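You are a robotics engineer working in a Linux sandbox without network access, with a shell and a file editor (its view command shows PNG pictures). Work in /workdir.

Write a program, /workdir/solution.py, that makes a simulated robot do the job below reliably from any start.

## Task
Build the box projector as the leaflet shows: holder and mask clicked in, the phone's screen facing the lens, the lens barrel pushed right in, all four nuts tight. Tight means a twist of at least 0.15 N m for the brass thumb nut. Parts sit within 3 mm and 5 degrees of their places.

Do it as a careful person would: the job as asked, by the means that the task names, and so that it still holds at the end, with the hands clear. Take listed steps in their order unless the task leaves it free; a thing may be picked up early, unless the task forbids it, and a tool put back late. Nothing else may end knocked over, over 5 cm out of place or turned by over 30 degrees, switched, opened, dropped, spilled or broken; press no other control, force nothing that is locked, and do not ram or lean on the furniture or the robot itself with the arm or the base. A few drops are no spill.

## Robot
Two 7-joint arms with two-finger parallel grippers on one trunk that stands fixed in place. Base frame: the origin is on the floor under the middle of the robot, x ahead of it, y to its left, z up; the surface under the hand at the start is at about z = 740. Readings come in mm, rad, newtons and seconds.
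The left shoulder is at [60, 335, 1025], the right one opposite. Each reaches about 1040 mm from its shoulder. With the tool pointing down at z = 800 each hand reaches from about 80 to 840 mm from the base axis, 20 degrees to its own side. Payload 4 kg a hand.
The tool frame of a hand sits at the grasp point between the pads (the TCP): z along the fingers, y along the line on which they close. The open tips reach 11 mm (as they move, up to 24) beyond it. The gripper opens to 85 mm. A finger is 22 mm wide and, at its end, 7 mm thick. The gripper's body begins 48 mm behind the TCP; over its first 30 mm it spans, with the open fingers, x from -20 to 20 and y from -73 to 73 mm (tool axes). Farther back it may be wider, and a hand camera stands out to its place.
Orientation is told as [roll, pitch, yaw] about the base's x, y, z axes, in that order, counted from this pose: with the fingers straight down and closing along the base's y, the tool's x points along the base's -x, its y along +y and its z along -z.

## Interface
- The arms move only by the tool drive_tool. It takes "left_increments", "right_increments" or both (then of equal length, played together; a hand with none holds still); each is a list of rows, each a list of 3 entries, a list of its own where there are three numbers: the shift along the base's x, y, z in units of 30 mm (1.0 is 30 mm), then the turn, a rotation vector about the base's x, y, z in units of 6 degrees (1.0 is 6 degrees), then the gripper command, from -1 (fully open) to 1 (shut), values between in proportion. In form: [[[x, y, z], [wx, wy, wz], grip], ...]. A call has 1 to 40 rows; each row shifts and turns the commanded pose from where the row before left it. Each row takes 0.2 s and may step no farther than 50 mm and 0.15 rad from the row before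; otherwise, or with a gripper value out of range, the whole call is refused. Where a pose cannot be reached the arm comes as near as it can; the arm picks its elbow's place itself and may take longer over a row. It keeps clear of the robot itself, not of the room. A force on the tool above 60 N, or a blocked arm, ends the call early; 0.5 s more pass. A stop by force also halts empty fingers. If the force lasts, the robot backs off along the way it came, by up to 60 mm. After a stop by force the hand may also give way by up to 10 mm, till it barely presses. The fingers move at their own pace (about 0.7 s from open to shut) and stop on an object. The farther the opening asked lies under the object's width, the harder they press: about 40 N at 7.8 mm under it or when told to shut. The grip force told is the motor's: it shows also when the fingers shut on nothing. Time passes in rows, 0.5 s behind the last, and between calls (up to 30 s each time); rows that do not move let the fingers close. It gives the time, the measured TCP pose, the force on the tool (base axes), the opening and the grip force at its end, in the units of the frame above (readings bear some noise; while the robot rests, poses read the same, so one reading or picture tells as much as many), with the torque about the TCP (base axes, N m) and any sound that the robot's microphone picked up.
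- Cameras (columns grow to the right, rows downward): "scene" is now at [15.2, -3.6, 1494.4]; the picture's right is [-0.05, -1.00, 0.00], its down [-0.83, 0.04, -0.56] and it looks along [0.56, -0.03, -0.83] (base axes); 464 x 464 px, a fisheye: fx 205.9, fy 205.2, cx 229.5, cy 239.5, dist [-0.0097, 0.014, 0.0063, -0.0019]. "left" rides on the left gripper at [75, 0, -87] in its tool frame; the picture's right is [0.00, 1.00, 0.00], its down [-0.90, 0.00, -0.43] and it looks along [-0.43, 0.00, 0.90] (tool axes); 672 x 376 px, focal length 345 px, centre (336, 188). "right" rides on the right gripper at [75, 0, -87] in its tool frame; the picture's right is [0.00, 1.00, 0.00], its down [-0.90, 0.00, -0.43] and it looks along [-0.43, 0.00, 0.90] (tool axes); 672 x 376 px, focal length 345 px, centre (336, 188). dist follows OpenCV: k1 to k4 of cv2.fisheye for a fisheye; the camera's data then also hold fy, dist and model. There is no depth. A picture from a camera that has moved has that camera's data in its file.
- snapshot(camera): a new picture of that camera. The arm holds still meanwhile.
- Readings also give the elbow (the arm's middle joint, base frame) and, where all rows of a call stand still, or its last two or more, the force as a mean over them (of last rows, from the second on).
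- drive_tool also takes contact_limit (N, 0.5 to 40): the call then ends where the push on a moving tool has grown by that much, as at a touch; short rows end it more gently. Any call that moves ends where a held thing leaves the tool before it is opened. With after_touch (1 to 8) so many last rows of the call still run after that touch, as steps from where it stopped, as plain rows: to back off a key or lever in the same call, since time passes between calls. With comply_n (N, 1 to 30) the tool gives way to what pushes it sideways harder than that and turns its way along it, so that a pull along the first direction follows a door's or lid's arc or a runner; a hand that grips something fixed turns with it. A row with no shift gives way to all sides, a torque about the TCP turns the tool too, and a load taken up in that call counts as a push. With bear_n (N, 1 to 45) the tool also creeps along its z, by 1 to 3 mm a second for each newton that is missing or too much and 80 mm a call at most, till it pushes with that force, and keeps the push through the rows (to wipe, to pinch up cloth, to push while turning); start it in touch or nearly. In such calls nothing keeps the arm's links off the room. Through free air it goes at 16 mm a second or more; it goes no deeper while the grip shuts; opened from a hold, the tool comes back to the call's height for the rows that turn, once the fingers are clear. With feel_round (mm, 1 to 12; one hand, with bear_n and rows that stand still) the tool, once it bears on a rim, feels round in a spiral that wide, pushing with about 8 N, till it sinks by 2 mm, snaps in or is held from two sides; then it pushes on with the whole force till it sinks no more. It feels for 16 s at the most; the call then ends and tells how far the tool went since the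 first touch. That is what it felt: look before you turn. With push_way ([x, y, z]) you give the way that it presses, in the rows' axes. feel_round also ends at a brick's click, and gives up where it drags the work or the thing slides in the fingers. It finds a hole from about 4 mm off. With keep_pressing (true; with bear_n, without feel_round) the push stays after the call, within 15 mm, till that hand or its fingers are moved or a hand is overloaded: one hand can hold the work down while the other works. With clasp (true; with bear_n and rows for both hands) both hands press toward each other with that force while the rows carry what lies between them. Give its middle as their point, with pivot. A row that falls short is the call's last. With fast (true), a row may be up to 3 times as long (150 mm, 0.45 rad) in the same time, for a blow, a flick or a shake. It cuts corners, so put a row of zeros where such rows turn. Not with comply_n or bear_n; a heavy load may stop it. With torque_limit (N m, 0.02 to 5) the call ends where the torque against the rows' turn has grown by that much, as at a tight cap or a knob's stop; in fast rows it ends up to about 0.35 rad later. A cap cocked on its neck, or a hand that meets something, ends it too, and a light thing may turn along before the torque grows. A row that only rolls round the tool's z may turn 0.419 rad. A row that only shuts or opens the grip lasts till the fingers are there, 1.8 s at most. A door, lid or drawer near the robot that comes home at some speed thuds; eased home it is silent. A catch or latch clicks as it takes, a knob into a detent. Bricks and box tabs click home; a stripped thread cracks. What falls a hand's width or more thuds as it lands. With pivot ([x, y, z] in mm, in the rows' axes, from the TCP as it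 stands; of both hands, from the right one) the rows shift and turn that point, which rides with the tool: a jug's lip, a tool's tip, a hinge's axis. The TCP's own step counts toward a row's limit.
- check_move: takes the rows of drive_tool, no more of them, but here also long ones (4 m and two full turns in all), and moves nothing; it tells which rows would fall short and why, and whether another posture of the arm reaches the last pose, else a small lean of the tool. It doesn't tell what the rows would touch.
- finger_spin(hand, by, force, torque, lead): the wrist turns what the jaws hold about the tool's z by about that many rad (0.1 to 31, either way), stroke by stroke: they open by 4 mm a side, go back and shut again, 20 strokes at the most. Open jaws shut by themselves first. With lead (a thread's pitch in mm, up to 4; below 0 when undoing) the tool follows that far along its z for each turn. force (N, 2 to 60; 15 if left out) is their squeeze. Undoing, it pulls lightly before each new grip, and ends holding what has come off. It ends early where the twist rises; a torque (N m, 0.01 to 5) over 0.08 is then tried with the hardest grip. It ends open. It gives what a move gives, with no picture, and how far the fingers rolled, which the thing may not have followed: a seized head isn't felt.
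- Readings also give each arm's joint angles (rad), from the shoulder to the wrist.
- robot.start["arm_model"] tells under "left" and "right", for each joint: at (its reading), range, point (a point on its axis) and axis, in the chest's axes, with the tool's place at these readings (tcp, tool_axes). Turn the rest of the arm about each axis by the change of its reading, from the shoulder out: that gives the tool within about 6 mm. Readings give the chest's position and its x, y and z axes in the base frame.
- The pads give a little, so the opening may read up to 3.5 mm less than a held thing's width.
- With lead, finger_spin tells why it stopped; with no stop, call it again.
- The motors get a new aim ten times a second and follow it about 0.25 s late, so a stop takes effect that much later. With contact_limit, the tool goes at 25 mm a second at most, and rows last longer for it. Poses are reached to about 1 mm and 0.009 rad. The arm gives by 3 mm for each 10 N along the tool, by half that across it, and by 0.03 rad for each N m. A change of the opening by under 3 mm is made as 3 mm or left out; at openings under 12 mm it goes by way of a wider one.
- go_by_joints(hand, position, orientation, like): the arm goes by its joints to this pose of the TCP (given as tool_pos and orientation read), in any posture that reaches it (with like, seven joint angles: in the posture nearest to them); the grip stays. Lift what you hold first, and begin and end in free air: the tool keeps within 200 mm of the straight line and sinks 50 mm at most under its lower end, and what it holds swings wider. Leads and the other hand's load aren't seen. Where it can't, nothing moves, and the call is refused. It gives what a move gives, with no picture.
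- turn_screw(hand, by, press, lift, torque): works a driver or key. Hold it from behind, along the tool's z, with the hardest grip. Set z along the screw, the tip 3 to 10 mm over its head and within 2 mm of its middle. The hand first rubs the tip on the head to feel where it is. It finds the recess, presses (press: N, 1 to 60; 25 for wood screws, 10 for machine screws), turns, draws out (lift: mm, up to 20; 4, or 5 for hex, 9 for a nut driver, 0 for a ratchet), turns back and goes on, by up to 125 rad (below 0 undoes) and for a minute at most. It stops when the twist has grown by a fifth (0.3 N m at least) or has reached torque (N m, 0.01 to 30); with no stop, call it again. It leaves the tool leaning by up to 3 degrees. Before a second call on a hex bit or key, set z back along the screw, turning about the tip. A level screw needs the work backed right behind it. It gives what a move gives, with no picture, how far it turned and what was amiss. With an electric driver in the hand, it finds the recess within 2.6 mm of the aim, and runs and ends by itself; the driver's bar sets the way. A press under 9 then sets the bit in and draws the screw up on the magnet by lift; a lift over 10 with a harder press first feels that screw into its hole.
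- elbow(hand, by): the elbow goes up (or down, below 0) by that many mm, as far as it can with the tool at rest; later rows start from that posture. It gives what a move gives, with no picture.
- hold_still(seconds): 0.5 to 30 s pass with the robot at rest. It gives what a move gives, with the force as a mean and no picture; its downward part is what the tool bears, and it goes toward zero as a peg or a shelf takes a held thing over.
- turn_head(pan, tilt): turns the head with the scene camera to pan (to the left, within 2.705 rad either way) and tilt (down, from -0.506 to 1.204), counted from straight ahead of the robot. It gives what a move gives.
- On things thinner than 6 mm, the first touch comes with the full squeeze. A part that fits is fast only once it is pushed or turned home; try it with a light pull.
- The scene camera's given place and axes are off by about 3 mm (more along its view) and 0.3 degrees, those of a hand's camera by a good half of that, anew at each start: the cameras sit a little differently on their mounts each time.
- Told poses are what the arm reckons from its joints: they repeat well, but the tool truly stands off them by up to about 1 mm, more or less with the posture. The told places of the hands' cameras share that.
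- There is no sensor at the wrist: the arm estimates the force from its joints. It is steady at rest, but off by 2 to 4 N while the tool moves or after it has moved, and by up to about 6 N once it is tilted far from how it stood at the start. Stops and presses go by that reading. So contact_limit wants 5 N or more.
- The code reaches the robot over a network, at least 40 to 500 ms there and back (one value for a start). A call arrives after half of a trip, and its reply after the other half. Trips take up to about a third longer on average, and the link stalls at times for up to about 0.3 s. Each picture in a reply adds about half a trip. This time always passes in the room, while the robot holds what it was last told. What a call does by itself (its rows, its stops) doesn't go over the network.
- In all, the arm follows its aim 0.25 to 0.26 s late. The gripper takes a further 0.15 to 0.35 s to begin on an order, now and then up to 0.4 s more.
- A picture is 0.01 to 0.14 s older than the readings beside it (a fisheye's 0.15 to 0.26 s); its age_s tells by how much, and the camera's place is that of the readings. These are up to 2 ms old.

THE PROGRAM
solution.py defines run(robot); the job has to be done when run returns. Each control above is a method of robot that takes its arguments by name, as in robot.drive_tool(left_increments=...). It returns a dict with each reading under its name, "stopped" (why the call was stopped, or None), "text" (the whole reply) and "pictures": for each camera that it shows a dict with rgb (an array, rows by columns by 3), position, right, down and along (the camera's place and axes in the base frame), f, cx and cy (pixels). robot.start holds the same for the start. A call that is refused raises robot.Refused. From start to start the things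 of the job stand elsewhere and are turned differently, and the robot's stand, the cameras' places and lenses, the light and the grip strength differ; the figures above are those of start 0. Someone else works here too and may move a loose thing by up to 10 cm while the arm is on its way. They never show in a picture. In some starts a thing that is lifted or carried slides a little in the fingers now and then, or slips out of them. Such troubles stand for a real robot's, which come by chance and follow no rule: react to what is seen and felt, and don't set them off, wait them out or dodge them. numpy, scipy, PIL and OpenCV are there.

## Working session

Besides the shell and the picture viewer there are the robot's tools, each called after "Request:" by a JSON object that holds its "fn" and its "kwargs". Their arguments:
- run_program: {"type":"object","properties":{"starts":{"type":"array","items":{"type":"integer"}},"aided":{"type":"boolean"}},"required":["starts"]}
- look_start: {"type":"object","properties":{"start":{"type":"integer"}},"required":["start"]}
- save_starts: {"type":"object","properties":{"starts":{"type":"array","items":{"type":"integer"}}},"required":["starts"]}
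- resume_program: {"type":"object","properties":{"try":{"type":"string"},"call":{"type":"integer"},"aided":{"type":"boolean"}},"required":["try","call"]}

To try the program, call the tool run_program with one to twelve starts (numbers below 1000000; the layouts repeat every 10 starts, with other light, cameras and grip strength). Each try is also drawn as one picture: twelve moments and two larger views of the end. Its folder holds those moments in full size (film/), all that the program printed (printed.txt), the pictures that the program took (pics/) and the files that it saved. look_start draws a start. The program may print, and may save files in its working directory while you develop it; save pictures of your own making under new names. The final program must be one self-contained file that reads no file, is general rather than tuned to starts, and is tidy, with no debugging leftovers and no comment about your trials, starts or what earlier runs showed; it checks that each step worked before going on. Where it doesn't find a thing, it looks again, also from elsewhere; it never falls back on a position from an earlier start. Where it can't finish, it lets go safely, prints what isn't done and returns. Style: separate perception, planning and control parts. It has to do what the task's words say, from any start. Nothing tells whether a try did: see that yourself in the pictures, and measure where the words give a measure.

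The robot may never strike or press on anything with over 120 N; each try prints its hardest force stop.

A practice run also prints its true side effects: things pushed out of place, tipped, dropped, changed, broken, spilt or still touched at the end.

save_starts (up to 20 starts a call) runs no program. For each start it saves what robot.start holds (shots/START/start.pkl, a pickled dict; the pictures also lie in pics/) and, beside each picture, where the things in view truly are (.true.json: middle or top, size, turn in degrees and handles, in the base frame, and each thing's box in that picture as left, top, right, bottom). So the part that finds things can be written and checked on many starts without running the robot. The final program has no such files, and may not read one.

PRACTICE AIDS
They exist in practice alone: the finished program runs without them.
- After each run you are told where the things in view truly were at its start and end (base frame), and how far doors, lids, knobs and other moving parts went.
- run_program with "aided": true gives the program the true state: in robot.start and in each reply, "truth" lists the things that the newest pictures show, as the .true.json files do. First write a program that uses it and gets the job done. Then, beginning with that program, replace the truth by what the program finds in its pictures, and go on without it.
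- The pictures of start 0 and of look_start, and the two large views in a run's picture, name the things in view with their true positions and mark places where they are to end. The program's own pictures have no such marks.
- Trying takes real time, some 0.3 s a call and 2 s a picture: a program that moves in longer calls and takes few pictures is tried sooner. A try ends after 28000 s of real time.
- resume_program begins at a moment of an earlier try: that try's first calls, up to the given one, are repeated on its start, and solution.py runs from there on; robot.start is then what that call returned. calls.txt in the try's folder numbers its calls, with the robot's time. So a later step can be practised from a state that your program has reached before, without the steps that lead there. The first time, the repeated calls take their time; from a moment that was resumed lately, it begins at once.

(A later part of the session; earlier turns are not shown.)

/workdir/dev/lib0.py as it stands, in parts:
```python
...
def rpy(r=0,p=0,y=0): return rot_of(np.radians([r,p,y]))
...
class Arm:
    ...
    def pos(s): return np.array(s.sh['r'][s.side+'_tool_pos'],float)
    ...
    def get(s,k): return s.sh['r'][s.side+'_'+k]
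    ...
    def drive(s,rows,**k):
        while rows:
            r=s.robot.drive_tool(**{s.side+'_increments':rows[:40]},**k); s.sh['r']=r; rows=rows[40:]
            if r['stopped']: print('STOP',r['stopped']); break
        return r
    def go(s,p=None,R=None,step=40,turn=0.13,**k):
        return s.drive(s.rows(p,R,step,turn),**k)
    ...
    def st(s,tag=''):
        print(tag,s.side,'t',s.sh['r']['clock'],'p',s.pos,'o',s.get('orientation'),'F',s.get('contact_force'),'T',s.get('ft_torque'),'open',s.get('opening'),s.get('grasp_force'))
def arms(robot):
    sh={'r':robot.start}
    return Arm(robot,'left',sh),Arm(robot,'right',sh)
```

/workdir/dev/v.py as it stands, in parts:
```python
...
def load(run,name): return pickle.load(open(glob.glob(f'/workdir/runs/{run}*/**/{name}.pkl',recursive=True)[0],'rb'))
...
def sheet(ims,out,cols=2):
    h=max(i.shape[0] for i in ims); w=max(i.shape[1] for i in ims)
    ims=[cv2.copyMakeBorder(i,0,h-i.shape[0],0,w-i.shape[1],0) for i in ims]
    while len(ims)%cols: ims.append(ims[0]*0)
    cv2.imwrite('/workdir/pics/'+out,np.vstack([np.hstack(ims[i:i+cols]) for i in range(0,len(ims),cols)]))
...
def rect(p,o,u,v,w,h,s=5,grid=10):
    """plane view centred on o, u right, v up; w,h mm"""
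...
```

View /workdir/pics/a.png

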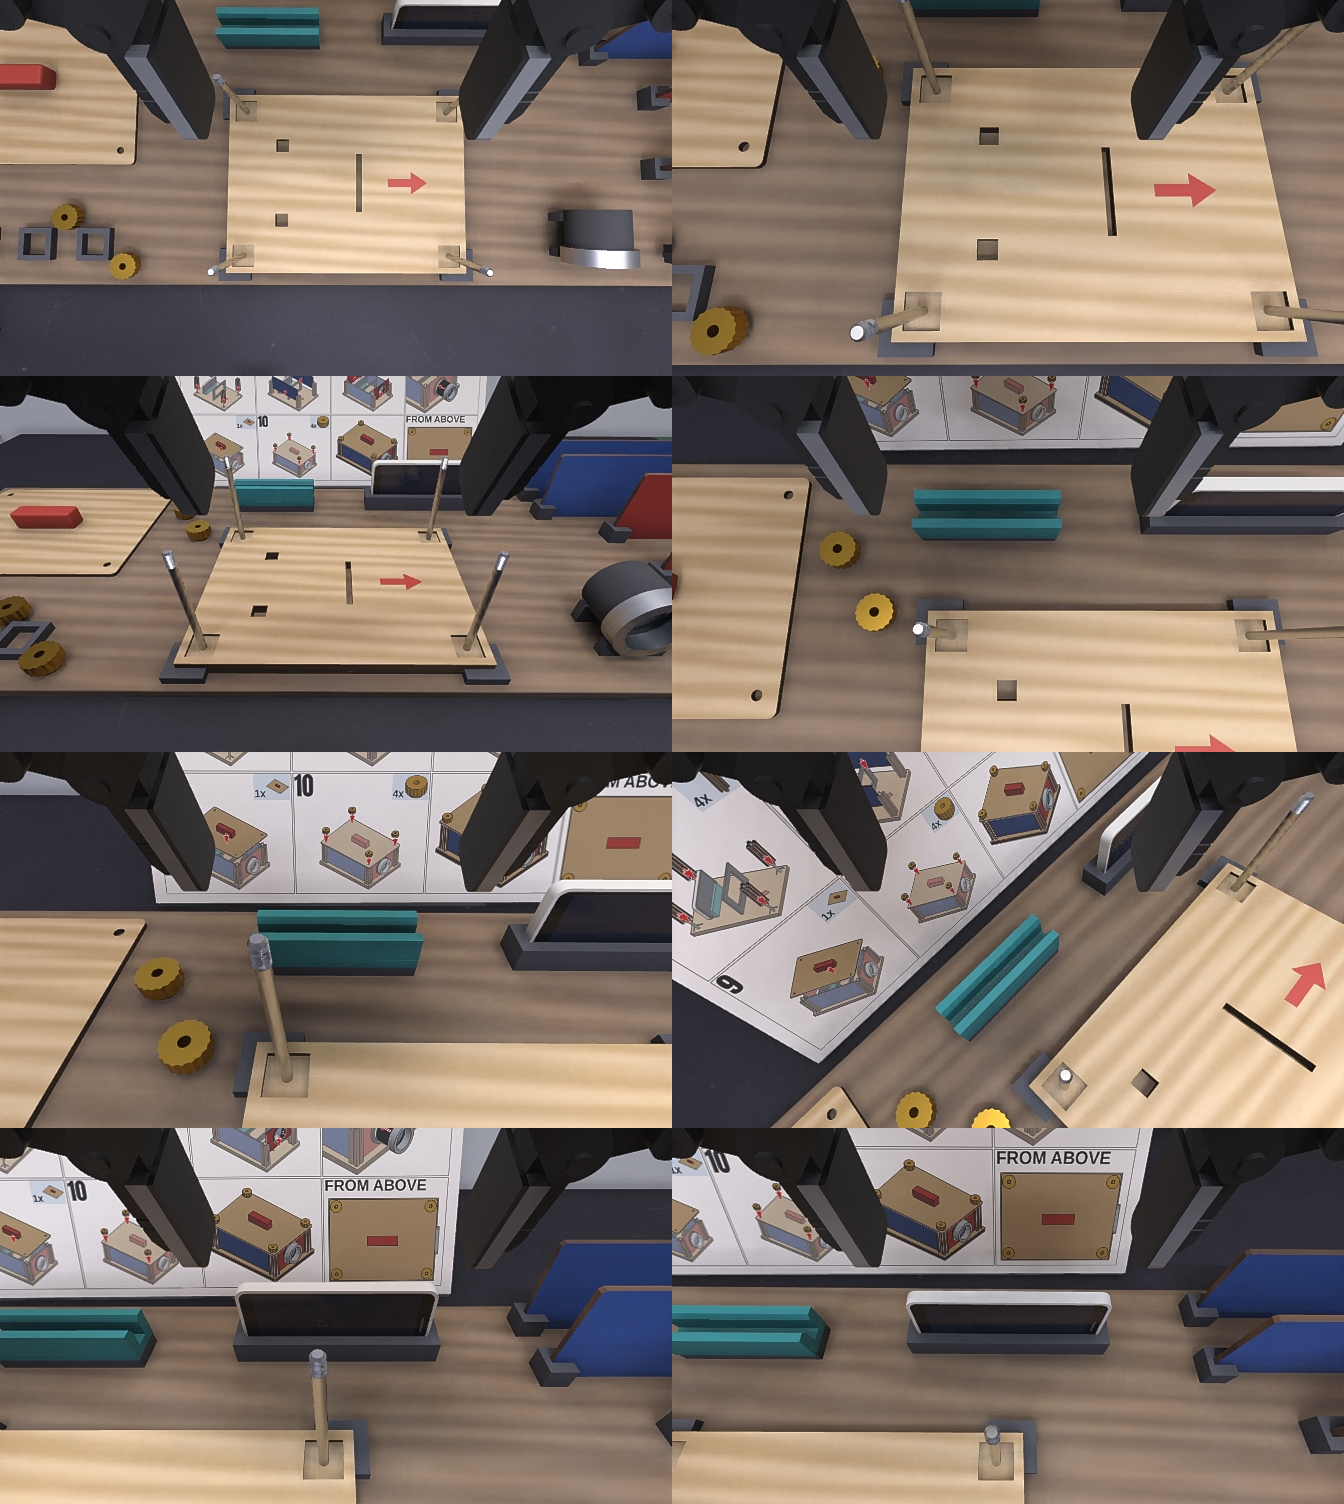

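View /workdir/pics/b.png

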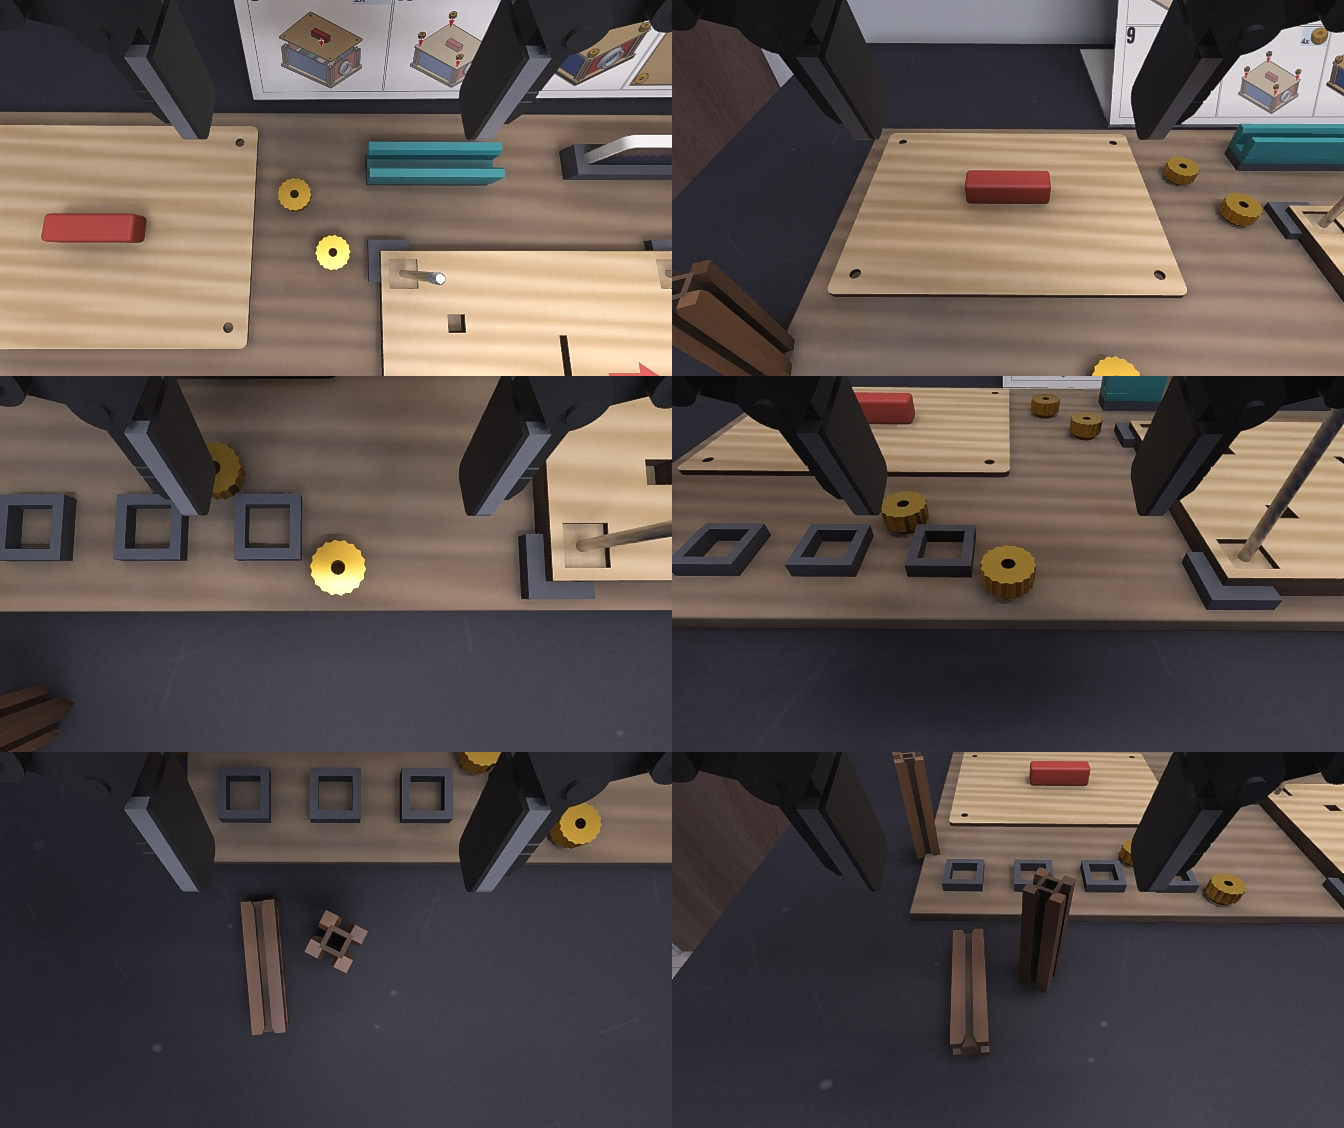

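View /workdir/pics/c.png

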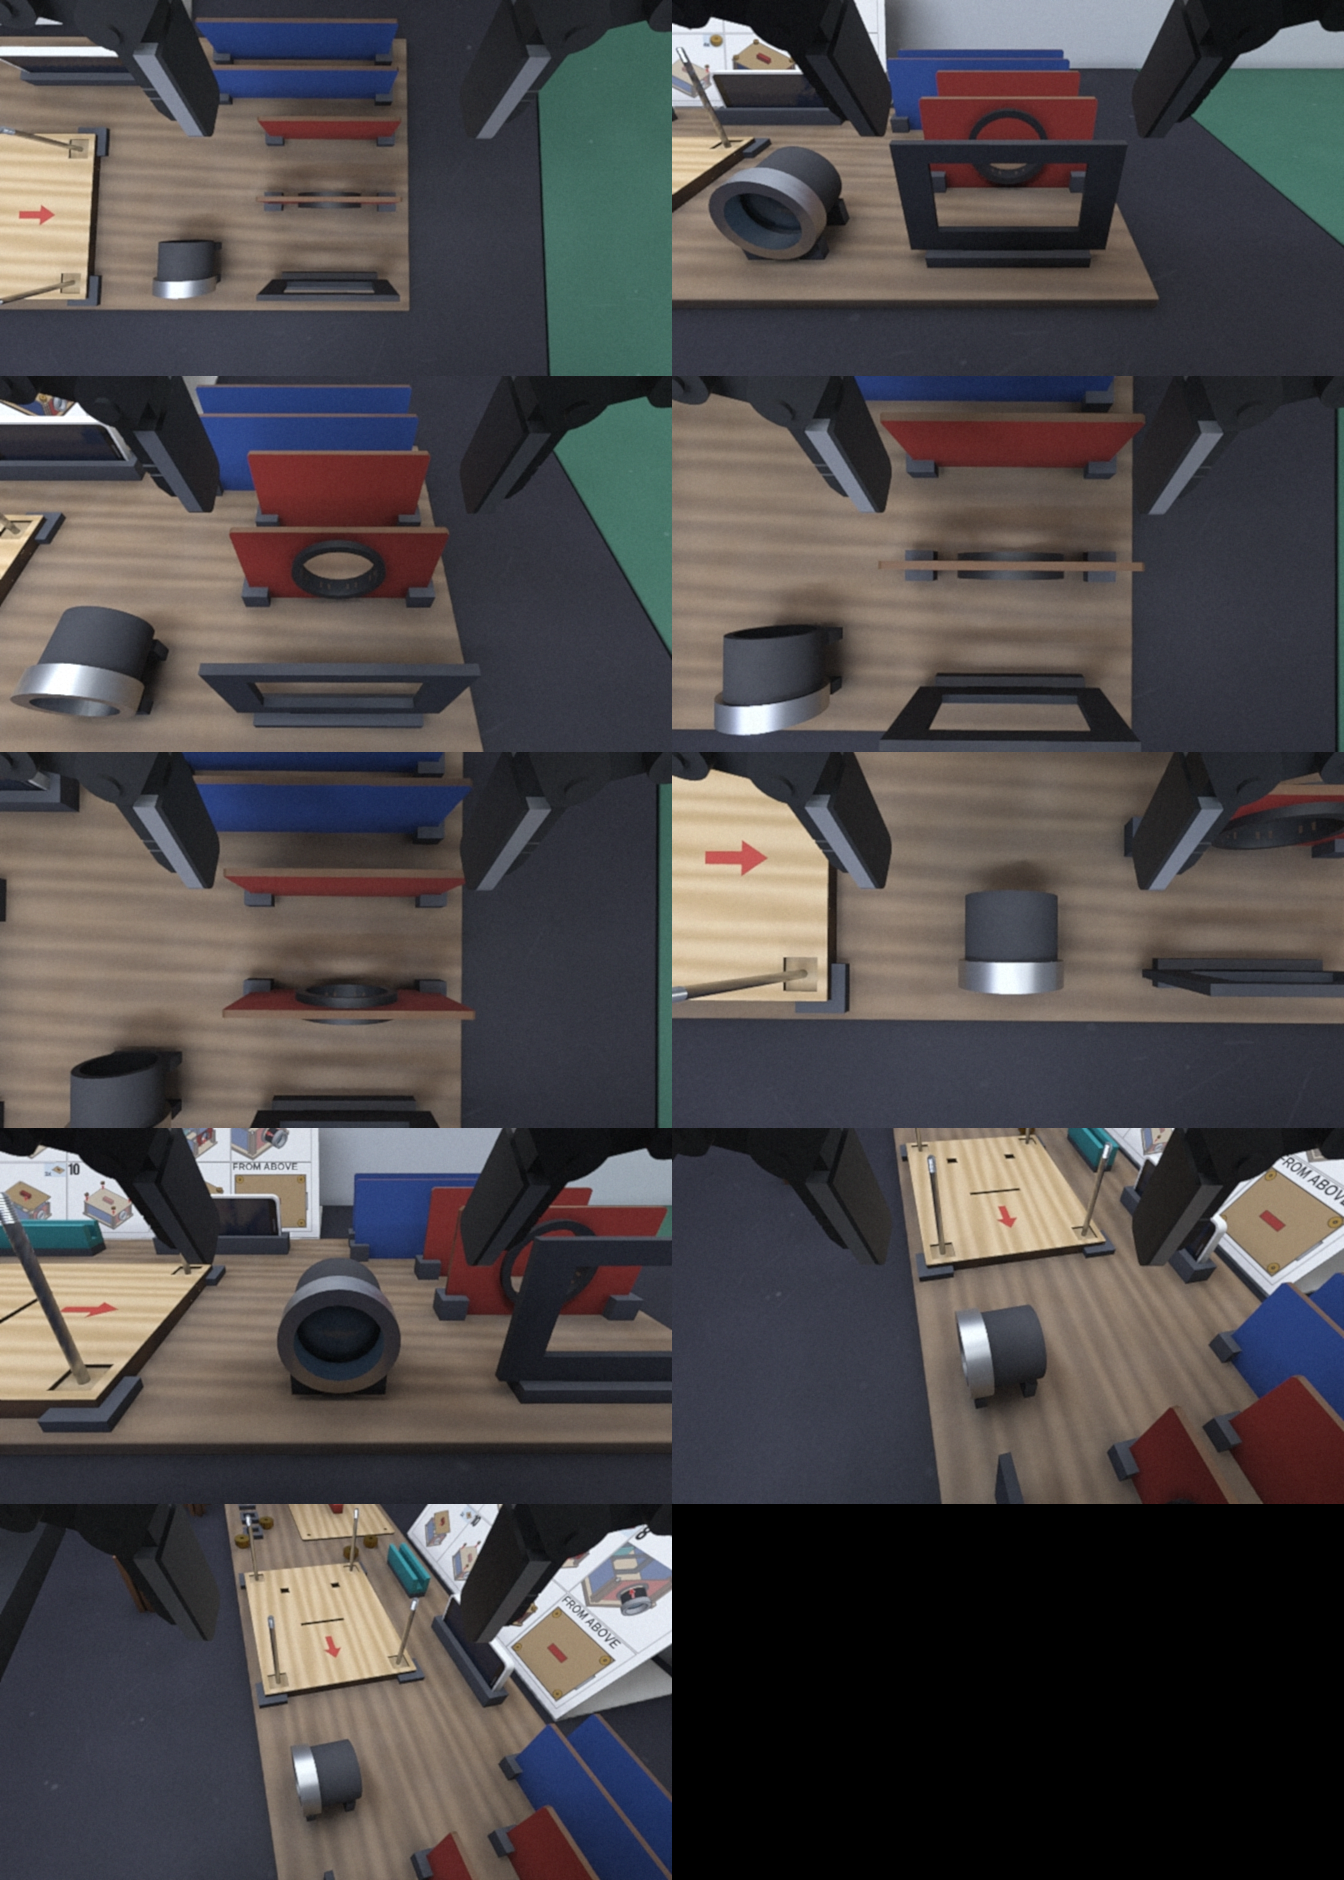

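```bash
cd /workdir/dev; python3 -c "
from v import *
# find plane height of base top by photo-consistency
names=['base_top','base_holes','base_front','holder_top','lid_top']
P=[load('004',n) for n in names]
def g(p,z,o,w,h):
    im=rect(p,[o[0],o[1],z],[0,-1,0],[1,0,0],w,h,3,0).astype(np.float32)
    return im[...,2]-im[...,1]
for z in np.arange(756,766,0.5):
    a=g(P[0],z,(560,0),50,40); b=g(P[2],z,(560,0),50,40); c=g(P[1],z,(560,0),50,40)
    def cen(a):
        m=np.clip(a-60,0,30); ys,xs=np.indices(m.shape); return np.round([560+20-((ys*m).sum()/m.sum()+.5)/3, 25-((xs*m).sum()/m.sum()+.5)/3],2)
    print(z,cen(a),cen(b),cen(c))
sheet([rect(P[0],[560,55,761],[0,-1,0],[1,0,0],240,180,5)],'a.png',1)
"
```

```text
756.0 [559.92  -4.47] [564.14  -4.7 ] [560.14  -6.64]
756.5 [559.88  -4.36] [563.59  -4.56] [560.01  -6.38]
757.0 [559.84  -4.26] [563.05  -4.42] [559.87  -6.11]
757.5 [559.8   -4.15] [562.5   -4.29] [559.74  -5.85]
758.0 [559.76  -4.04] [561.96  -4.16] [559.61  -5.58]
758.5 [559.72  -3.94] [561.41  -4.01] [559.47  -5.31]
759.0 [559.68  -3.84] [560.87  -3.88] [559.34  -5.06]
759.5 [559.64  -3.73] [560.32  -3.73] [559.2   -4.79]
760.0 [559.6   -3.63] [559.78  -3.6 ] [559.07  -4.52]
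760.5 [559.56  -3.52] [559.23  -3.46] [558.94  -4.26]
761.0 [559.52  -3.42] [558.69  -3.31] [558.8   -3.99]
761.5 [559.48  -3.31] [558.14  -3.18] [558.67  -3.72]
762.0 [559.43  -3.21] [557.59  -3.04] [558.54  -3.46]
762.5 [559.4  -3.1] [557.05  -2.89] [558.4   -3.19]
763.0 [559.35  -3.01] [556.5   -2.76] [558.27  -2.93]
763.5 [559.31  -2.9 ] [555.96  -2.63] [558.14  -2.66]
764.0 [559.28  -2.8 ] [555.42  -2.48] [558.   -2.4]
764.5 [559.24  -2.68] [554.87  -2.34] [557.87  -2.13]
765.0 [559.19  -2.58] [554.32  -2.21] [557.73  -1.86]
765.5 [559.16  -2.47] [553.78  -2.06] [557.6  -1.6]
```

View /workdir/pics/a.png

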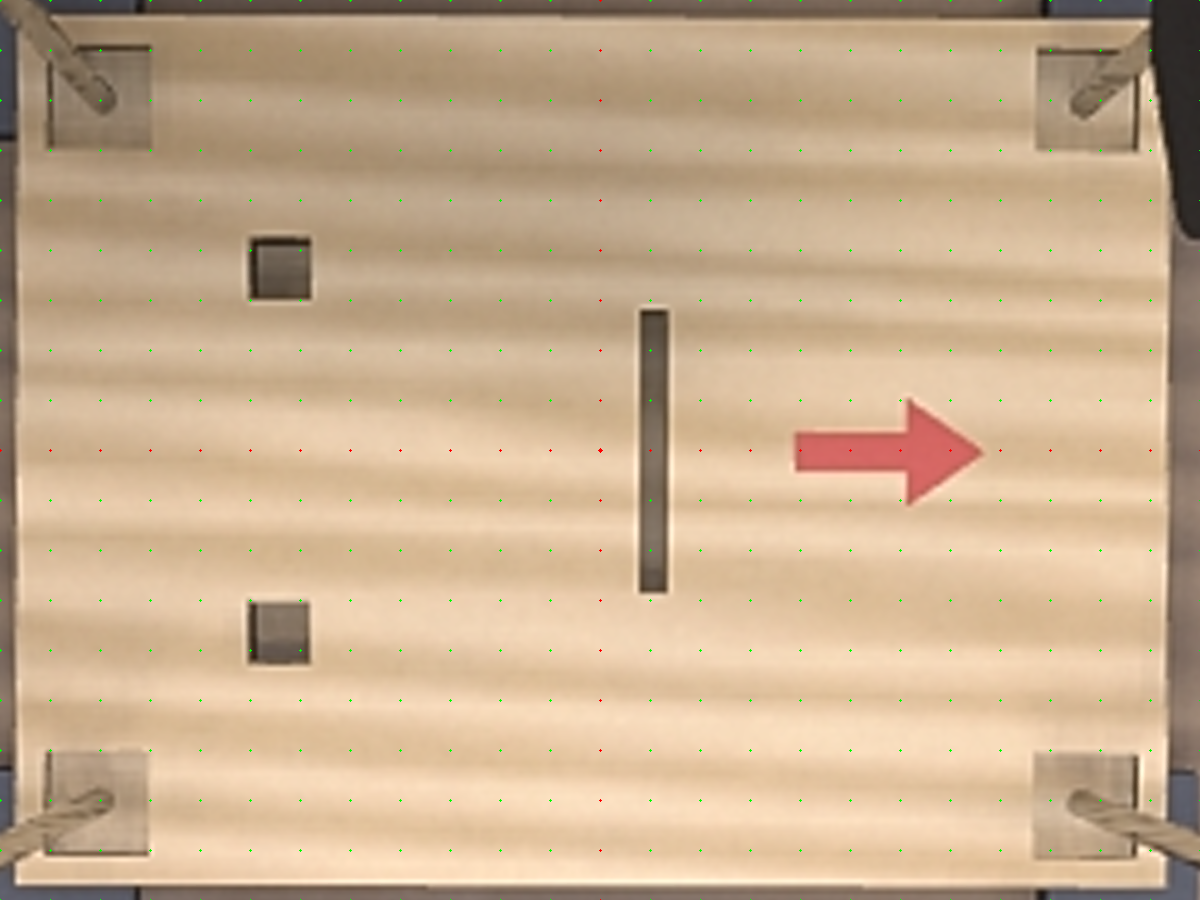

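```bash
cd /workdir/dev && cat > e3.py <<'EOF'
def run(robot):
    L,Rr=arms(robot)
    t0=time.time()
    def err(A,p,R): return np.round(A.pos-p,1), np.round(Rot.from_matrix(A.R@R.T).as_rotvec(),3)
    Rr.go([400,-400,1050])
    for p,R in [([600,100,900],rpy(0,0,0)),([550,200,880],rpy(0,-10,90)),([480,100,900],rpy(0,0,180))]:
        p=np.array(p,float)
        L.go([L.pos[0],L.pos[1],960]); L.go(p,R); print('go',err(L,p,R),L.sh['r']['clock'])
        for i in range(2):
            L.drive([[[0,0,0],[0,0,0],-1]]*2); print(' zero',err(L,p,R),L.sh['r']['clock'],L.get('contact_force'))
        for i in range(4):
            L.go(p,R); print(' corr',err(L,p,R),L.sh['r']['clock'],L.get('contact_force'))
        for i in range(4):
            L.drive([[[0.3/30,0,0],[0,0,0],-1]]); print(' step .3',err(L,p,R),L.get('contact_force'))
        for i in range(3):
            L.drive([[[0,0,0],[0,0.002*57.3/6,0],-1]]); print(' turn .002',err(L,p,R))
    print(L.sh['r']['text'])
    r=robot.check_move(left_increments=[[[10,0,0],[0,0,0],-1]]); print(r)
    r=robot.check_move(left_increments=[[[1,0,0],[0,0,0],-1]]); print(r)
    r=robot.go_by_joints(hand='left',position=[600,100,1000],orientation=[0,-0.5,0]); L.sh['r']=r; L.st(); print(L.get('joint angles'))
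    r=robot.snapshot(camera='left'); print([k for k in r]); print([t for t in r['truth'] if 'projector' in t['name']])
    r=robot.turn_head(pan=0,tilt=0.9); print(r['pictures'].keys())
    print(time.time()-t0)
EOF
cat lib0.py e3.py > ../solution.py
```

```text
(no output)
```

Request:
{"fn": "run_program", "kwargs": {"starts": [0], "aided": true}}

```text
start 0: the program ran to its end; ended at 68 s after 51 calls; force stops 0; side effects: none; picture: runs/005_start0/film.png
truly, at the start (base frame, mm): white phone middle [715.0, -50.0, 778.0], turned 180.0 degrees; grooved corner post middle [394.0, 454.0, 750.0], turned -84.0 degrees; grooved corner post middle [410.0, 411.0, 780.0], turned 63.0 degrees; grooved corner post middle [539.0, 504.0, 789.0], turned 108.0 degrees; grooved corner post middle [342.0, 140.0, 780.0], turned 80.0 degrees; long blue panel middle [736.0, -280.0, 787.0], turned -90.0 degrees; long blue panel middle [692.0, -280.0, 787.0], turned -90.0 degrees; plain red panel middle [646.0, -310.0, 787.0], turned -90.0 degrees; red lens panel middle [575.0, -310.0, 787.0], turned -90.0 degrees; lens barrel middle [511.0, -170.0, 782.0], turned -90.0 degrees; projector lid middle [662.0, 377.0, 761.0], turned -90.0 degrees; teal phone holder middle [710.0, 130.0, 765.0], turned 0.0 degrees; black light mask middle [492.0, -310.0, 790.0], turned 0.0 degrees; brass thumb nut middle [480.0, 266.0, 756.0], turned -54.0 degrees; brass thumb nut middle [526.0, 323.0, 756.0], turned 13.0 degrees; brass thumb nut middle [645.0, 204.0, 756.0], turned -167.0 degrees
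truly, at the end (base frame, mm): white phone middle [715.0, -50.0, 778.0], turned 180.0 degrees; grooved corner post middle [394.0, 454.0, 750.0], turned -84.0 degrees; grooved corner post middle [410.0, 411.0, 780.0], turned 63.0 degrees; grooved corner post middle [539.0, 504.0, 789.0], turned 108.0 degrees; grooved corner post middle [342.0, 140.0, 780.0], turned 80.0 degrees; long blue panel middle [736.0, -280.0, 787.0], turned -90.0 degrees; long blue panel middle [692.0, -280.0, 787.0], turned -90.0 degrees; plain red panel middle [646.0, -310.0, 787.0], turned -90.0 degrees; red lens panel middle [575.0, -310.0, 787.0], turned -90.0 degrees; lens barrel middle [511.0, -170.0, 782.0], turned -90.0 degrees; projector lid middle [662.0, 377.0, 761.0], turned -90.0 degrees; teal phone holder middle [710.0, 130.0, 765.0], turned 0.0 degrees; black light mask middle [492.0, -310.0, 790.0], turned 0.0 degrees; brass thumb nut middle [645.0, 204.0, 756.0], turned -167.0 degrees; brass thumb nut middle [688.0, 233.0, 756.0], turned 107.0 degrees; projector base middle [560.0, 55.0, 798.0], turned -90.0 degrees
63.0, 'tilt': 0, 'foot_top_z': [740.0, 820.0]}, {'name': 'grooved corner post', 'centre': [539.0, 504.0, 789.0], 'size': [20.0, 20.0, 80.0], 'yaw': 108.0, 'tilt': 0, 'foot_top_z': [749.0, 829.0]}, {'name': 'grooved corner post', 'centre': [342.0, 140.0, 780.0], 'size': [20.0, 20.0, 80.0], 'yaw': 80.0, 'tilt': 0, 'foot_top_z': [740.0, 820.0]}, {'name': 'long blue panel', 'centre': [736.0, -280.0, 787.0], 'size': [184.0, 4.0, 76.0], 'yaw': -90.0, 'tilt': 0, 'foot_top_z': [749.0, 825.0]}, {'name': 'long blue panel', 'centre': [692.0, -280.0, 787.0], 'size': [184.0, 4.0, 76.0], 'yaw': -90.0, 'tilt': 0, 'foot_top_z': [749.0, 825.0]}, {'name': 'plain red panel', 'centre':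 [646.0, -310.0, 787.0], 'size': [128.0, 4.0, 76.0], 'yaw': -90.0, 'tilt': 0, 'foot_top_z': [749.0, 825.0]}, {'name': 'red lens panel', 'centre': [575.0, -310.0, 787.0], 'size': [128.0, 14.0, 76.0], 'yaw': -90.0, 'tilt': 0, 'foot_top_z': [749.0, 825.0]}, {'name': 'lens barrel', 'centre': [511.0, -170.0, 782.0], 'size': [57.0, 57.0, 48.0], 'yaw': -90.0, 'tilt': 90, 'foot_top_z': [753.0, 810.0]}, {'name': 'projector lid', 'centre': [662.0, 377.0, 761.0], 'size': [224.0, 168.0, 24.0], 'yaw': -90.0, 'tilt': 0, 'foot_top_z': [749.0, 773.0]}, {'name': 'teal phone holder', 'centre': [710.0, 130.0, 765.0], 'size': [26.0, 96.0, 31.0], 'yaw': 0.0, 'tilt': 0, 'foot_top_z': [750.0, 781.0]}, {'name': 'black light mask', 'centre': [492.0, -310.0, 790.0], 'size': [5.0, 120.0, 80.0], 'yaw': 0.0, 'tilt': 0, 'foot_top_z': [750.0, 830.0]}, {'name': 'brass thumb nut', 'centre': [480.0, 266.0, 756.0], 'size': [25.0, 25.0, 14.0], 'yaw': -54.0, 'tilt': 0, 'foot_top_z': [749.0, 763.0]}, {'name': 'brass thumb nut', 'centre': [526.0, 323.0, 756.0], 'size': [25.0, 25.0, 14.0], 'yaw': 13.0, 'tilt': 0, 'foot_top_z': [749.0, 763.0]}, {'name': 'brass thumb nut', 'centre': [645.0, 204.0, 756.0], 'size': [25.0, 25.0, 14.0], 'yaw': -167.0, 'tilt': 0, 'foot_top_z': [749.0, 763.0]}], 'pictures': {}}
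 left t 66.4 p [ 600.1  100.4 1000. ] o [-0.002, -0.497, 0.0] F [-0.5, -1.8, -0.3] T [0.22, -0.14, 0.2] open 85.1 0.0
[0.096, 0.506, -0.658, 1.585, 0.805, 0.866, 2.061]
['stopped', 'text', 'taken', 'truth', 'pictures']
[{'name': 'projector lid', 'centre': [662.0, 377.0, 761.0], 'size': [224.0, 168.0, 24.0], 'yaw': -90.0, 'tilt': 0, 'foot_top_z': [749.0, 773.0]}, {'name': 'projector base', 'centre': [560.0, 55.0, 798.0], 'size': [228.0, 172.0, 99.0], 'yaw': -90.0, 'tilt': 0, 'foot_top_z': [749.0, 848.0]}]
dict_keys([])
37.7501220703125
```

```bash
cd /workdir; grep -v -E '^(right|chest|head)' runs/005_start0/printed.txt | sed 's/array//g; s/  */ /g' | cut -c1-700
```

```text
go (([0.6, 0.2, 0.7]), ([0., 0., 0.])) 5.8
 zero (([ 0.8, 0.3, -0.5]), ([0., 0., 0.])) 7.8 [-1.0, -0.2, 0.6]
 zero (([ 0.8, 0.3, -0.5]), ([0., 0., 0.])) 9.1 [-0.9, 0.0, 0.5]
 corr (([-0.4, 0.2, 0.5]), ([0., 0., 0.])) 10.1 [-0.7, -0.3, 1.1]
 corr (([ 0.4, -0.6, -0.6]), ([0., 0., 0.])) 11.1 [-0.9, 0.2, 1.7]
 corr (([-0.5, 0.4, 0.8]), ([ 0. , -0.002, 0. ])) 12.2 [-0.9, -0.5, 0.6]
 corr (([ 0.4, 0.2, -0.6]), ([0., 0., 0.])) 13.2 [-1.1, 0.1, 1.1]
 step .3 (([ 0.4, 0.2, -0.4]), ([0., 0., 0.])) [-1.0, 0.0, 1.1]
 step .3 (([ 0.4, 0.1, -0.5]), ([0., 0., 0.])) [-1.0, 0.0, 1.2]
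 step .3 (([ 0.4, 0.1, -0.4]), ([0., 0., 0.])) [-0.9, -0.1, 1.4]
 step .3 (([ 1.6, 0.1, -0.6]), ([0., 0., 0.])) [-1.1, 0.1, 1.0]
 turn .002 (([ 1.6, 0.1, -0.7]), ([0., 0., 0.]))
 turn .002 (([ 2. , 0.2, -0.2]), ([0. , 0.007, 0. ]))
 turn .002 (([ 1.7, 0.1, -0.7]), ([0. , 0.009, 0. ]))
go (([ 0.8, -0.3, 0.2]), ([-0.004, -0. , 0. ])) 25.3
 zero (([ 0.8, -0.2, 0.4]), ([-0.002, 0. , -0.002])) 26.5 [-1.1, -1.3, 0.6]
 zero (([ 0.8, -0.2, 0.4]), ([-0.002, 0. , -0.002])) 27.8 [-0.8, -1.5, 0.8]
 corr (([ 0.1, 0.3, -0.5]), ([0.007, 0. , 0.005])) 28.8 [-0.3, -0.2, 0.4]
 corr (([0.2, 0.1, 0. ]), ([-0.002, 0.001, -0.002])) 29.9 [-0.8, -0.3, 0.6]
 corr (([0.3, 0.1, 0. ]), ([-0.002, 0. , -0.002])) 30.9 [-0.8, -0.1, 0.5]
 corr (([-0.8, 0.1, -0.1]), ([-0.002, 0. , -0.002])) 31.9 [-0.4, -0.6, 0.8]
 step .3 (([ 0.4, -0.3, 0.2]), ([-0.004, 0. , -0.002])) [-0.7, -0.6, 0.5]
 step .3 (([ 0.3, -0.2, -0.1]), ([-0.002, 0.001, -0.002])) [-1.1, -0.4, 0.5]
 step .3 (([ 0.3, -0.2, 0. ]), ([-0.002, 0. , -0.002])) [-1.0, -0.4, 0.3]
 step .3 (([ 0.3, -0.2, 0. ]), ([-0.002, 0. , -0.002])) [-1.2, -0.4, 0.2]
 turn .002 (([ 0.3, -0.2, 0. ]), ([-0.002, 0. , -0.002]))
 turn .002 (([ 0.3, -0.2, 0. ]), ([-0.002, 0. , -0.002]))
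 turn .002 (([ 0.3, -0.2, 0. ]), ([-0.002, 0. , -0.002]))
go (([ 0.5, -1.1, 0.6]), ([-0.004, 0.001, 0.004])) 44.0
 zero (([ 0.6, -0.8, 0.4]), ([-0.002, 0.003, 0.003])) 45.2 [-0.4, 0.9, 0.3]
 zero (([ 0.7, -0.8, 0.5]), ([-0.002, 0.001, 0.003])) 46.5 [-0.5, 0.8, 0.4]
 corr (([-0.5, 0.3, -0.4]), ([-0.002, 0.003, 0.003])) 47.5 [-1.1, 0.2, 0.7]
 corr (([-0.4, 0.1, -0.3]), ([-0.002, 0.001, 0.003])) 48.6 [-0.8, 0.3, 0.5]
 corr (([ 0.6, -0.1, 0.8]), ([ 0.007, 0.002, -0.007])) 49.6 [-1.2, 0.3, 0.6]
 corr (([ 0.2, -0.1, -0.4]), ([-0.002, -0.005, 0.002])) 50.6 [-0.8, -0.9, 1.6]
 step .3 (([ 0.3, -0.2, -0.3]), ([-0.002, -0.005, 0.002])) [-0.8, -0.7, 1.4]
 step .3 (([ 0.3, -0.2, -0.3]), ([-0.002, -0.005, 0.002])) [-0.9, -0.9, 1.5]
 step .3 (([ 1.3, 0. , -0.2]), ([-0.002, -0.005, 0.002])) [-0.8, -0.5, 1.2]
 step .3 (([ 1.4, 0. , -0.3]), ([-0.002, -0.005, 0.002])) [-0.6, -0.3, 1.4]
 turn .002 (([ 1.4, 0. , -0.3]), ([-0.002, -0.005, 0.002]))
 turn .002 (([ 1.7, 0. , -0.2]), ([-0.002, 0.002, 0.002]))
 turn .002 (([ 1.5, 0. , -0.3]), ([-0.002, 0.003, 0.002]))
clock: 57.9
left_tool_pos: [481.5, 100.0, 899.7]
left_orientation: [0.002, -0.003, -3.14]
left_contact_force: [-0.6, 0.2, 1.6]
left_ft_torque: [0.03, -0.15, 0.19]
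left_opening: 85.1
left_grasp_force: 0.1
left_joint angles: [0.688, 0.555, 0.297, 1.621, -0.188, 0.997, -0.332]
left_elbow: [236.1, 193.1, 1382.0]
left joints allow a turn about the tool's z of: [4.538, -3.491]
{'stopped': None, 'text': 'left hand would fall short: row 1 (row 1: joint 4 at its end (1 is at the shoulder); short by 46.0 mm and 0.0 rad; no clear posture reaches the last pose from here; it does with the tool turned by [0.0, -0.524, 0.0] rad about the base axes)', 'left hand would fall short': 'row 1 (row 1: joint 4 at its end (1 is at the shoulder); short by 46.0 mm and 0.0 rad; no clear posture reaches the last pose from here; it does with the tool turned by [0.0, -0.524, 0.0] rad about the base axes)', 'truth': [{'name': 'white phone', 'centre': [715.0, -50.0, 778.0], 'size': [58.0, 124.0, 8.0], 'yaw': 180.0, 'tilt': 90, 'foot_top_z': [749.0, 807.0]}, {'name': 'grooved corner post', 
{'stopped': None, 'text': 'every row is in reach', 'every row is in reach': '', 'truth': [{'name': 'white phone', 'centre': [715.0, -50.0, 778.0], 'size': [58.0, 124.0, 8.0], 'yaw': 180.0, 'tilt': 90, 'foot_top_z': [749.0, 807.0]}, {'name': 'grooved corner post', 'centre': [394.0, 454.0, 750.0], 'size': [20.0, 20.0, 80.0], 'yaw': -84.0, 'tilt': 90, 'foot_top_z': [740.0, 760.0]}, {'name': 'grooved corner post', 'centre': [410.0, 411.0, 780.0], 'size': [20.0, 20.0, 80.0], 'yaw': 63.0, 'tilt': 0, 'foot_top_z': [740.0, 820.0]}, {'name': 'grooved corner post', 'centre': [539.0, 504.0, 789.0], 'size': [20.0, 20.0, 80.0], 'yaw': 108.0, 'tilt': 0, 'foot_top_z': [749.0, 829.0]}, {'name': 'grooved cor
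 left t 66.4 p [ 600.1 100.4 1000. ] o [-0.002, -0.497, 0.0] F [-0.5, -1.8, -0.3] T [0.22, -0.14, 0.2] open 85.1 0.0
[0.096, 0.506, -0.658, 1.585, 0.805, 0.866, 2.061]
['stopped', 'text', 'taken', 'truth', 'pictures']
[{'name': 'projector lid', 'centre': [662.0, 377.0, 761.0], 'size': [224.0, 168.0, 24.0], 'yaw': -90.0, 'tilt': 0, 'foot_top_z': [749.0, 773.0]}, {'name': 'projector base', 'centre': [560.0, 55.0, 798.0], 'size': [228.0, 172.0, 99.0], 'yaw': -90.0, 'tilt': 0, 'foot_top_z': [749.0, 848.0]}]
dict_keys([])
37.7501220703125
```

```bash
cd /workdir/dev; python3 -c "
from v import *
pt=load('004','post_top'); pf=load('004','post_front'); nf=load('004','nut_front'); nt=load('004','nut_top'); hf=load('004','holder_front'); bh=load('004','base_holes'); lf=load('004','lid_front')
X=[1,0,0];Y=[0,-1,0];Z=[0,0,1]
a=np.radians(63); u=[np.cos(a),np.sin(a),0]; w=[-np.sin(a),np.cos(a),0]
b=np.radians(6); u2=[np.cos(b),np.sin(b),0]; w2=[-np.sin(b),np.cos(b),0]
r1=[rect(pt,[410,411,820],u,w,30,30,11,5),rect(nt,[480,266,763],Y,X,30,30,11,5),rect(nf,[480,266,756],Y,Z,33,33,10,5),rect(hf,[630,153,835],Y,Z,33,33,10,5)]
r2=[rect(pt,[394,454,760],u2,w2,94,30,7,5),rect(pf,[394,454,760],u2,w2,94,30,7,5)]
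sheet(r1,'a.png',4); sheet(r2,'b.png',2)
A=cv2.imread('../pics/a.png');B=cv2.imread('../pics/b.png')
sheet([A,np.vstack([B,B*0])[:330]],'a.png',1)
"
```

```text
(no output)
```

View /workdir/pics/a.png

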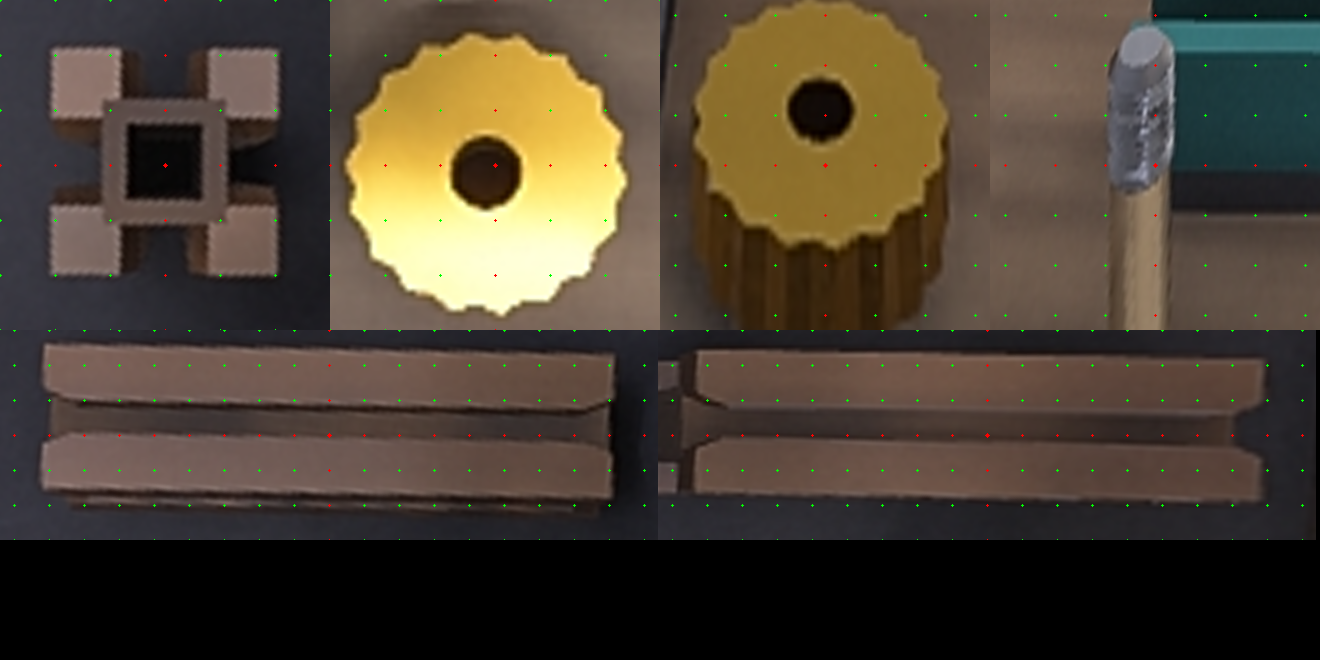

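```bash
cd /workdir/dev && cat > lib1.py <<'EOF'
import math, time, pickle
import numpy as np, cv2
from scipy.spatial.transform import Rotation as Rot
np.set_printoptions(precision=1,suppress=True,linewidth=200)
R0 = np.diag([-1.0, 1.0, -1.0])
def rot_of(o): return Rot.from_euler('xyz', o).as_matrix() @ R0
def grip_of(w): return float(np.clip(1-2*w/85.0,-1,1))
class Arm:
    """cmd = x y z roll pitch yaw(deg, unwrapped)"""
    def __init__(s, robot, side, shared):
        s.robot=robot; s.side=side; s.sh=shared; s.grip=grip_of(s.get('opening')) if s.get('grasp_force')<3 else 1.0; s.cmd=np.zeros(6); s.cmd[5]=135 if side=='left' else -135; s.sync()
    def get(s,k): return s.sh['r'][s.side+'_'+k]
    @property
    def meas(s):
        m=np.r_[s.get('tool_pos'),np.degrees(s.get('orientation'))]
        m[5]+=360*round((s.cmd[5]-m[5])/360); return m
    def sync(s): s.cmd=s.meas
    def rows(s,to,step=40,turn=0.12):
        a=s.cmd; b=np.array(to,float)
        n=max(1,int(math.ceil(max(np.linalg.norm(b[:3]-a[:3])/step,np.radians(np.abs(b[3:]-a[3:]).sum())/turn))))
        out=[]
        for i in range(n):
            u=a+(b-a)*i/n; v=a+(b-a)*(i+1)/n
            w=Rot.from_matrix(rot_of(np.radians(v[3:]))@rot_of(np.radians(u[3:])).T).as_rotvec()
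            out.append([list(map(float,(v-u)[:3]/30)),list(map(float,np.degrees(w)/6)),s.grip])
        s.cmd=b
        return out
    def drive(s,rows,**k):
        while rows:
            r=s.robot.drive_tool(**{s.side+'_increments':rows[:40]},**k); s.sh['r']=r; rows=rows[40:]
            if r['stopped']: print('  STOP',r['stopped']); s.sync(); break
        extra=[l for l in r['text'].split('\n') if not l.startswith(('left_','right_','chest','head','clock','left joints','right joints'))]
        if extra: print('  TEXT',extra)
        if 'bear_n' in k or 'comply_n' in k: s.sync()
        return r
    def go(s,*tos,step=40,**k):
        rows=[]
        for to in tos: rows+=s.rows(to,step)
        r=s.drive(rows,**k)
        if np.abs(s.meas-s.cmd).max()>2.5: print('  SHORT',s.meas-s.cmd)
        return r
    def by(s,d,**k): return s.go(s.cmd+np.r_[d,0,0,0],**k)
    def up(s,z): return s.go(np.r_[s.cmd[:2],z,s.cmd[3:]])
    def still(s,n=1): return [[[0,0,0],[0,0,0],s.grip]]*n
    def jaws(s,w,n=1):
        s.grip=grip_of(w)
        return s.drive(s.still(n))
    def press(s,n,way=(0,0,-1),rows=5,**k):
        return s.drive(s.still(rows),bear_n=n,push_way=list(way),**k)
    def snap(s,name=None):
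        r=s.robot.snapshot(camera=s.side); p=r['pictures'][s.side]; s.sh['truth']=r.get('truth')
        p['tool']=s.meas; p['opening']=s.get('opening'); p['truth']=r.get('truth'); p['side']=s.side
        if name: pickle.dump(p,open(name+'.pkl','wb'))
        return p
    def truth(s,name):
        for t in s.sh.get('truth') or []:
            if name in t['name']: print('   T',t['name'],t['centre'],t['yaw'],t['tilt'],t['foot_top_z'])
    def st(s,tag=''):
        print(tag,s.side[0],'t',s.sh['r']['clock'],s.meas,'F',s.get('contact_force'),'T',s.get('ft_torque'),'open',s.get('opening'),s.get('grasp_force'))
def arms(robot):
    sh={'r':robot.start}
    return Arm(robot,'left',sh),Arm(robot,'right',sh)
EOF
cat > e4.py <<'EOF'
def run(robot):
    L,R=arms(robot)
    R.go([420,-200,1000,0,-60,0]); R.go([420,-150,1030,0,60,-90])
    for yaw in (0,90,180):
        L.go([420,130,950,0,0,yaw]); R.snap('hand%d'%yaw); L.snap('own%d'%yaw); L.st()
    L.go([420,130,950,0,0,90])
    for w in (45,25,0):
        L.jaws(w); R.snap('hand90_%d'%w); L.snap('own90_%d'%w); L.st()
    R.go([420,-350,1030,0,0,-90])
    L.jaws(45)
    L.go([710,130,900,0,15,90]); L.snap('h0'); L.go([710,130,775,0,15,90],step=15); L.st('at'); L.snap('h1')
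    L.jaws(0); L.st('shut'); L.snap('h2')
    L.by([0,0,20],step=10); L.st('lift'); L.up(890); L.snap('h3'); L.truth('holder'); L.st()
    L.go([560,120,890,0,15,180]); L.snap('h4'); L.truth('holder')
    L.go([560,120,792,0,15,180],step=15,contact_limit=10); L.st('hover'); L.snap('h5'); L.truth('holder')
    L.by([0,0,-20],step=3,contact_limit=6); L.st('touch'); L.drive(L.still(3)); L.st('rest'); L.snap('h6'); L.truth('holder')
    L.press(25,feel_round=3); L.st('felt'); L.drive(L.still(3)); L.st('rest'); L.snap('h7'); L.truth('holder')
    L.jaws(40); L.st(); L.up(900); L.st(); L.snap('h8'); L.truth('holder')
EOF
cat lib1.py e4.py > ../solution.py
```

```text
(no output)
```

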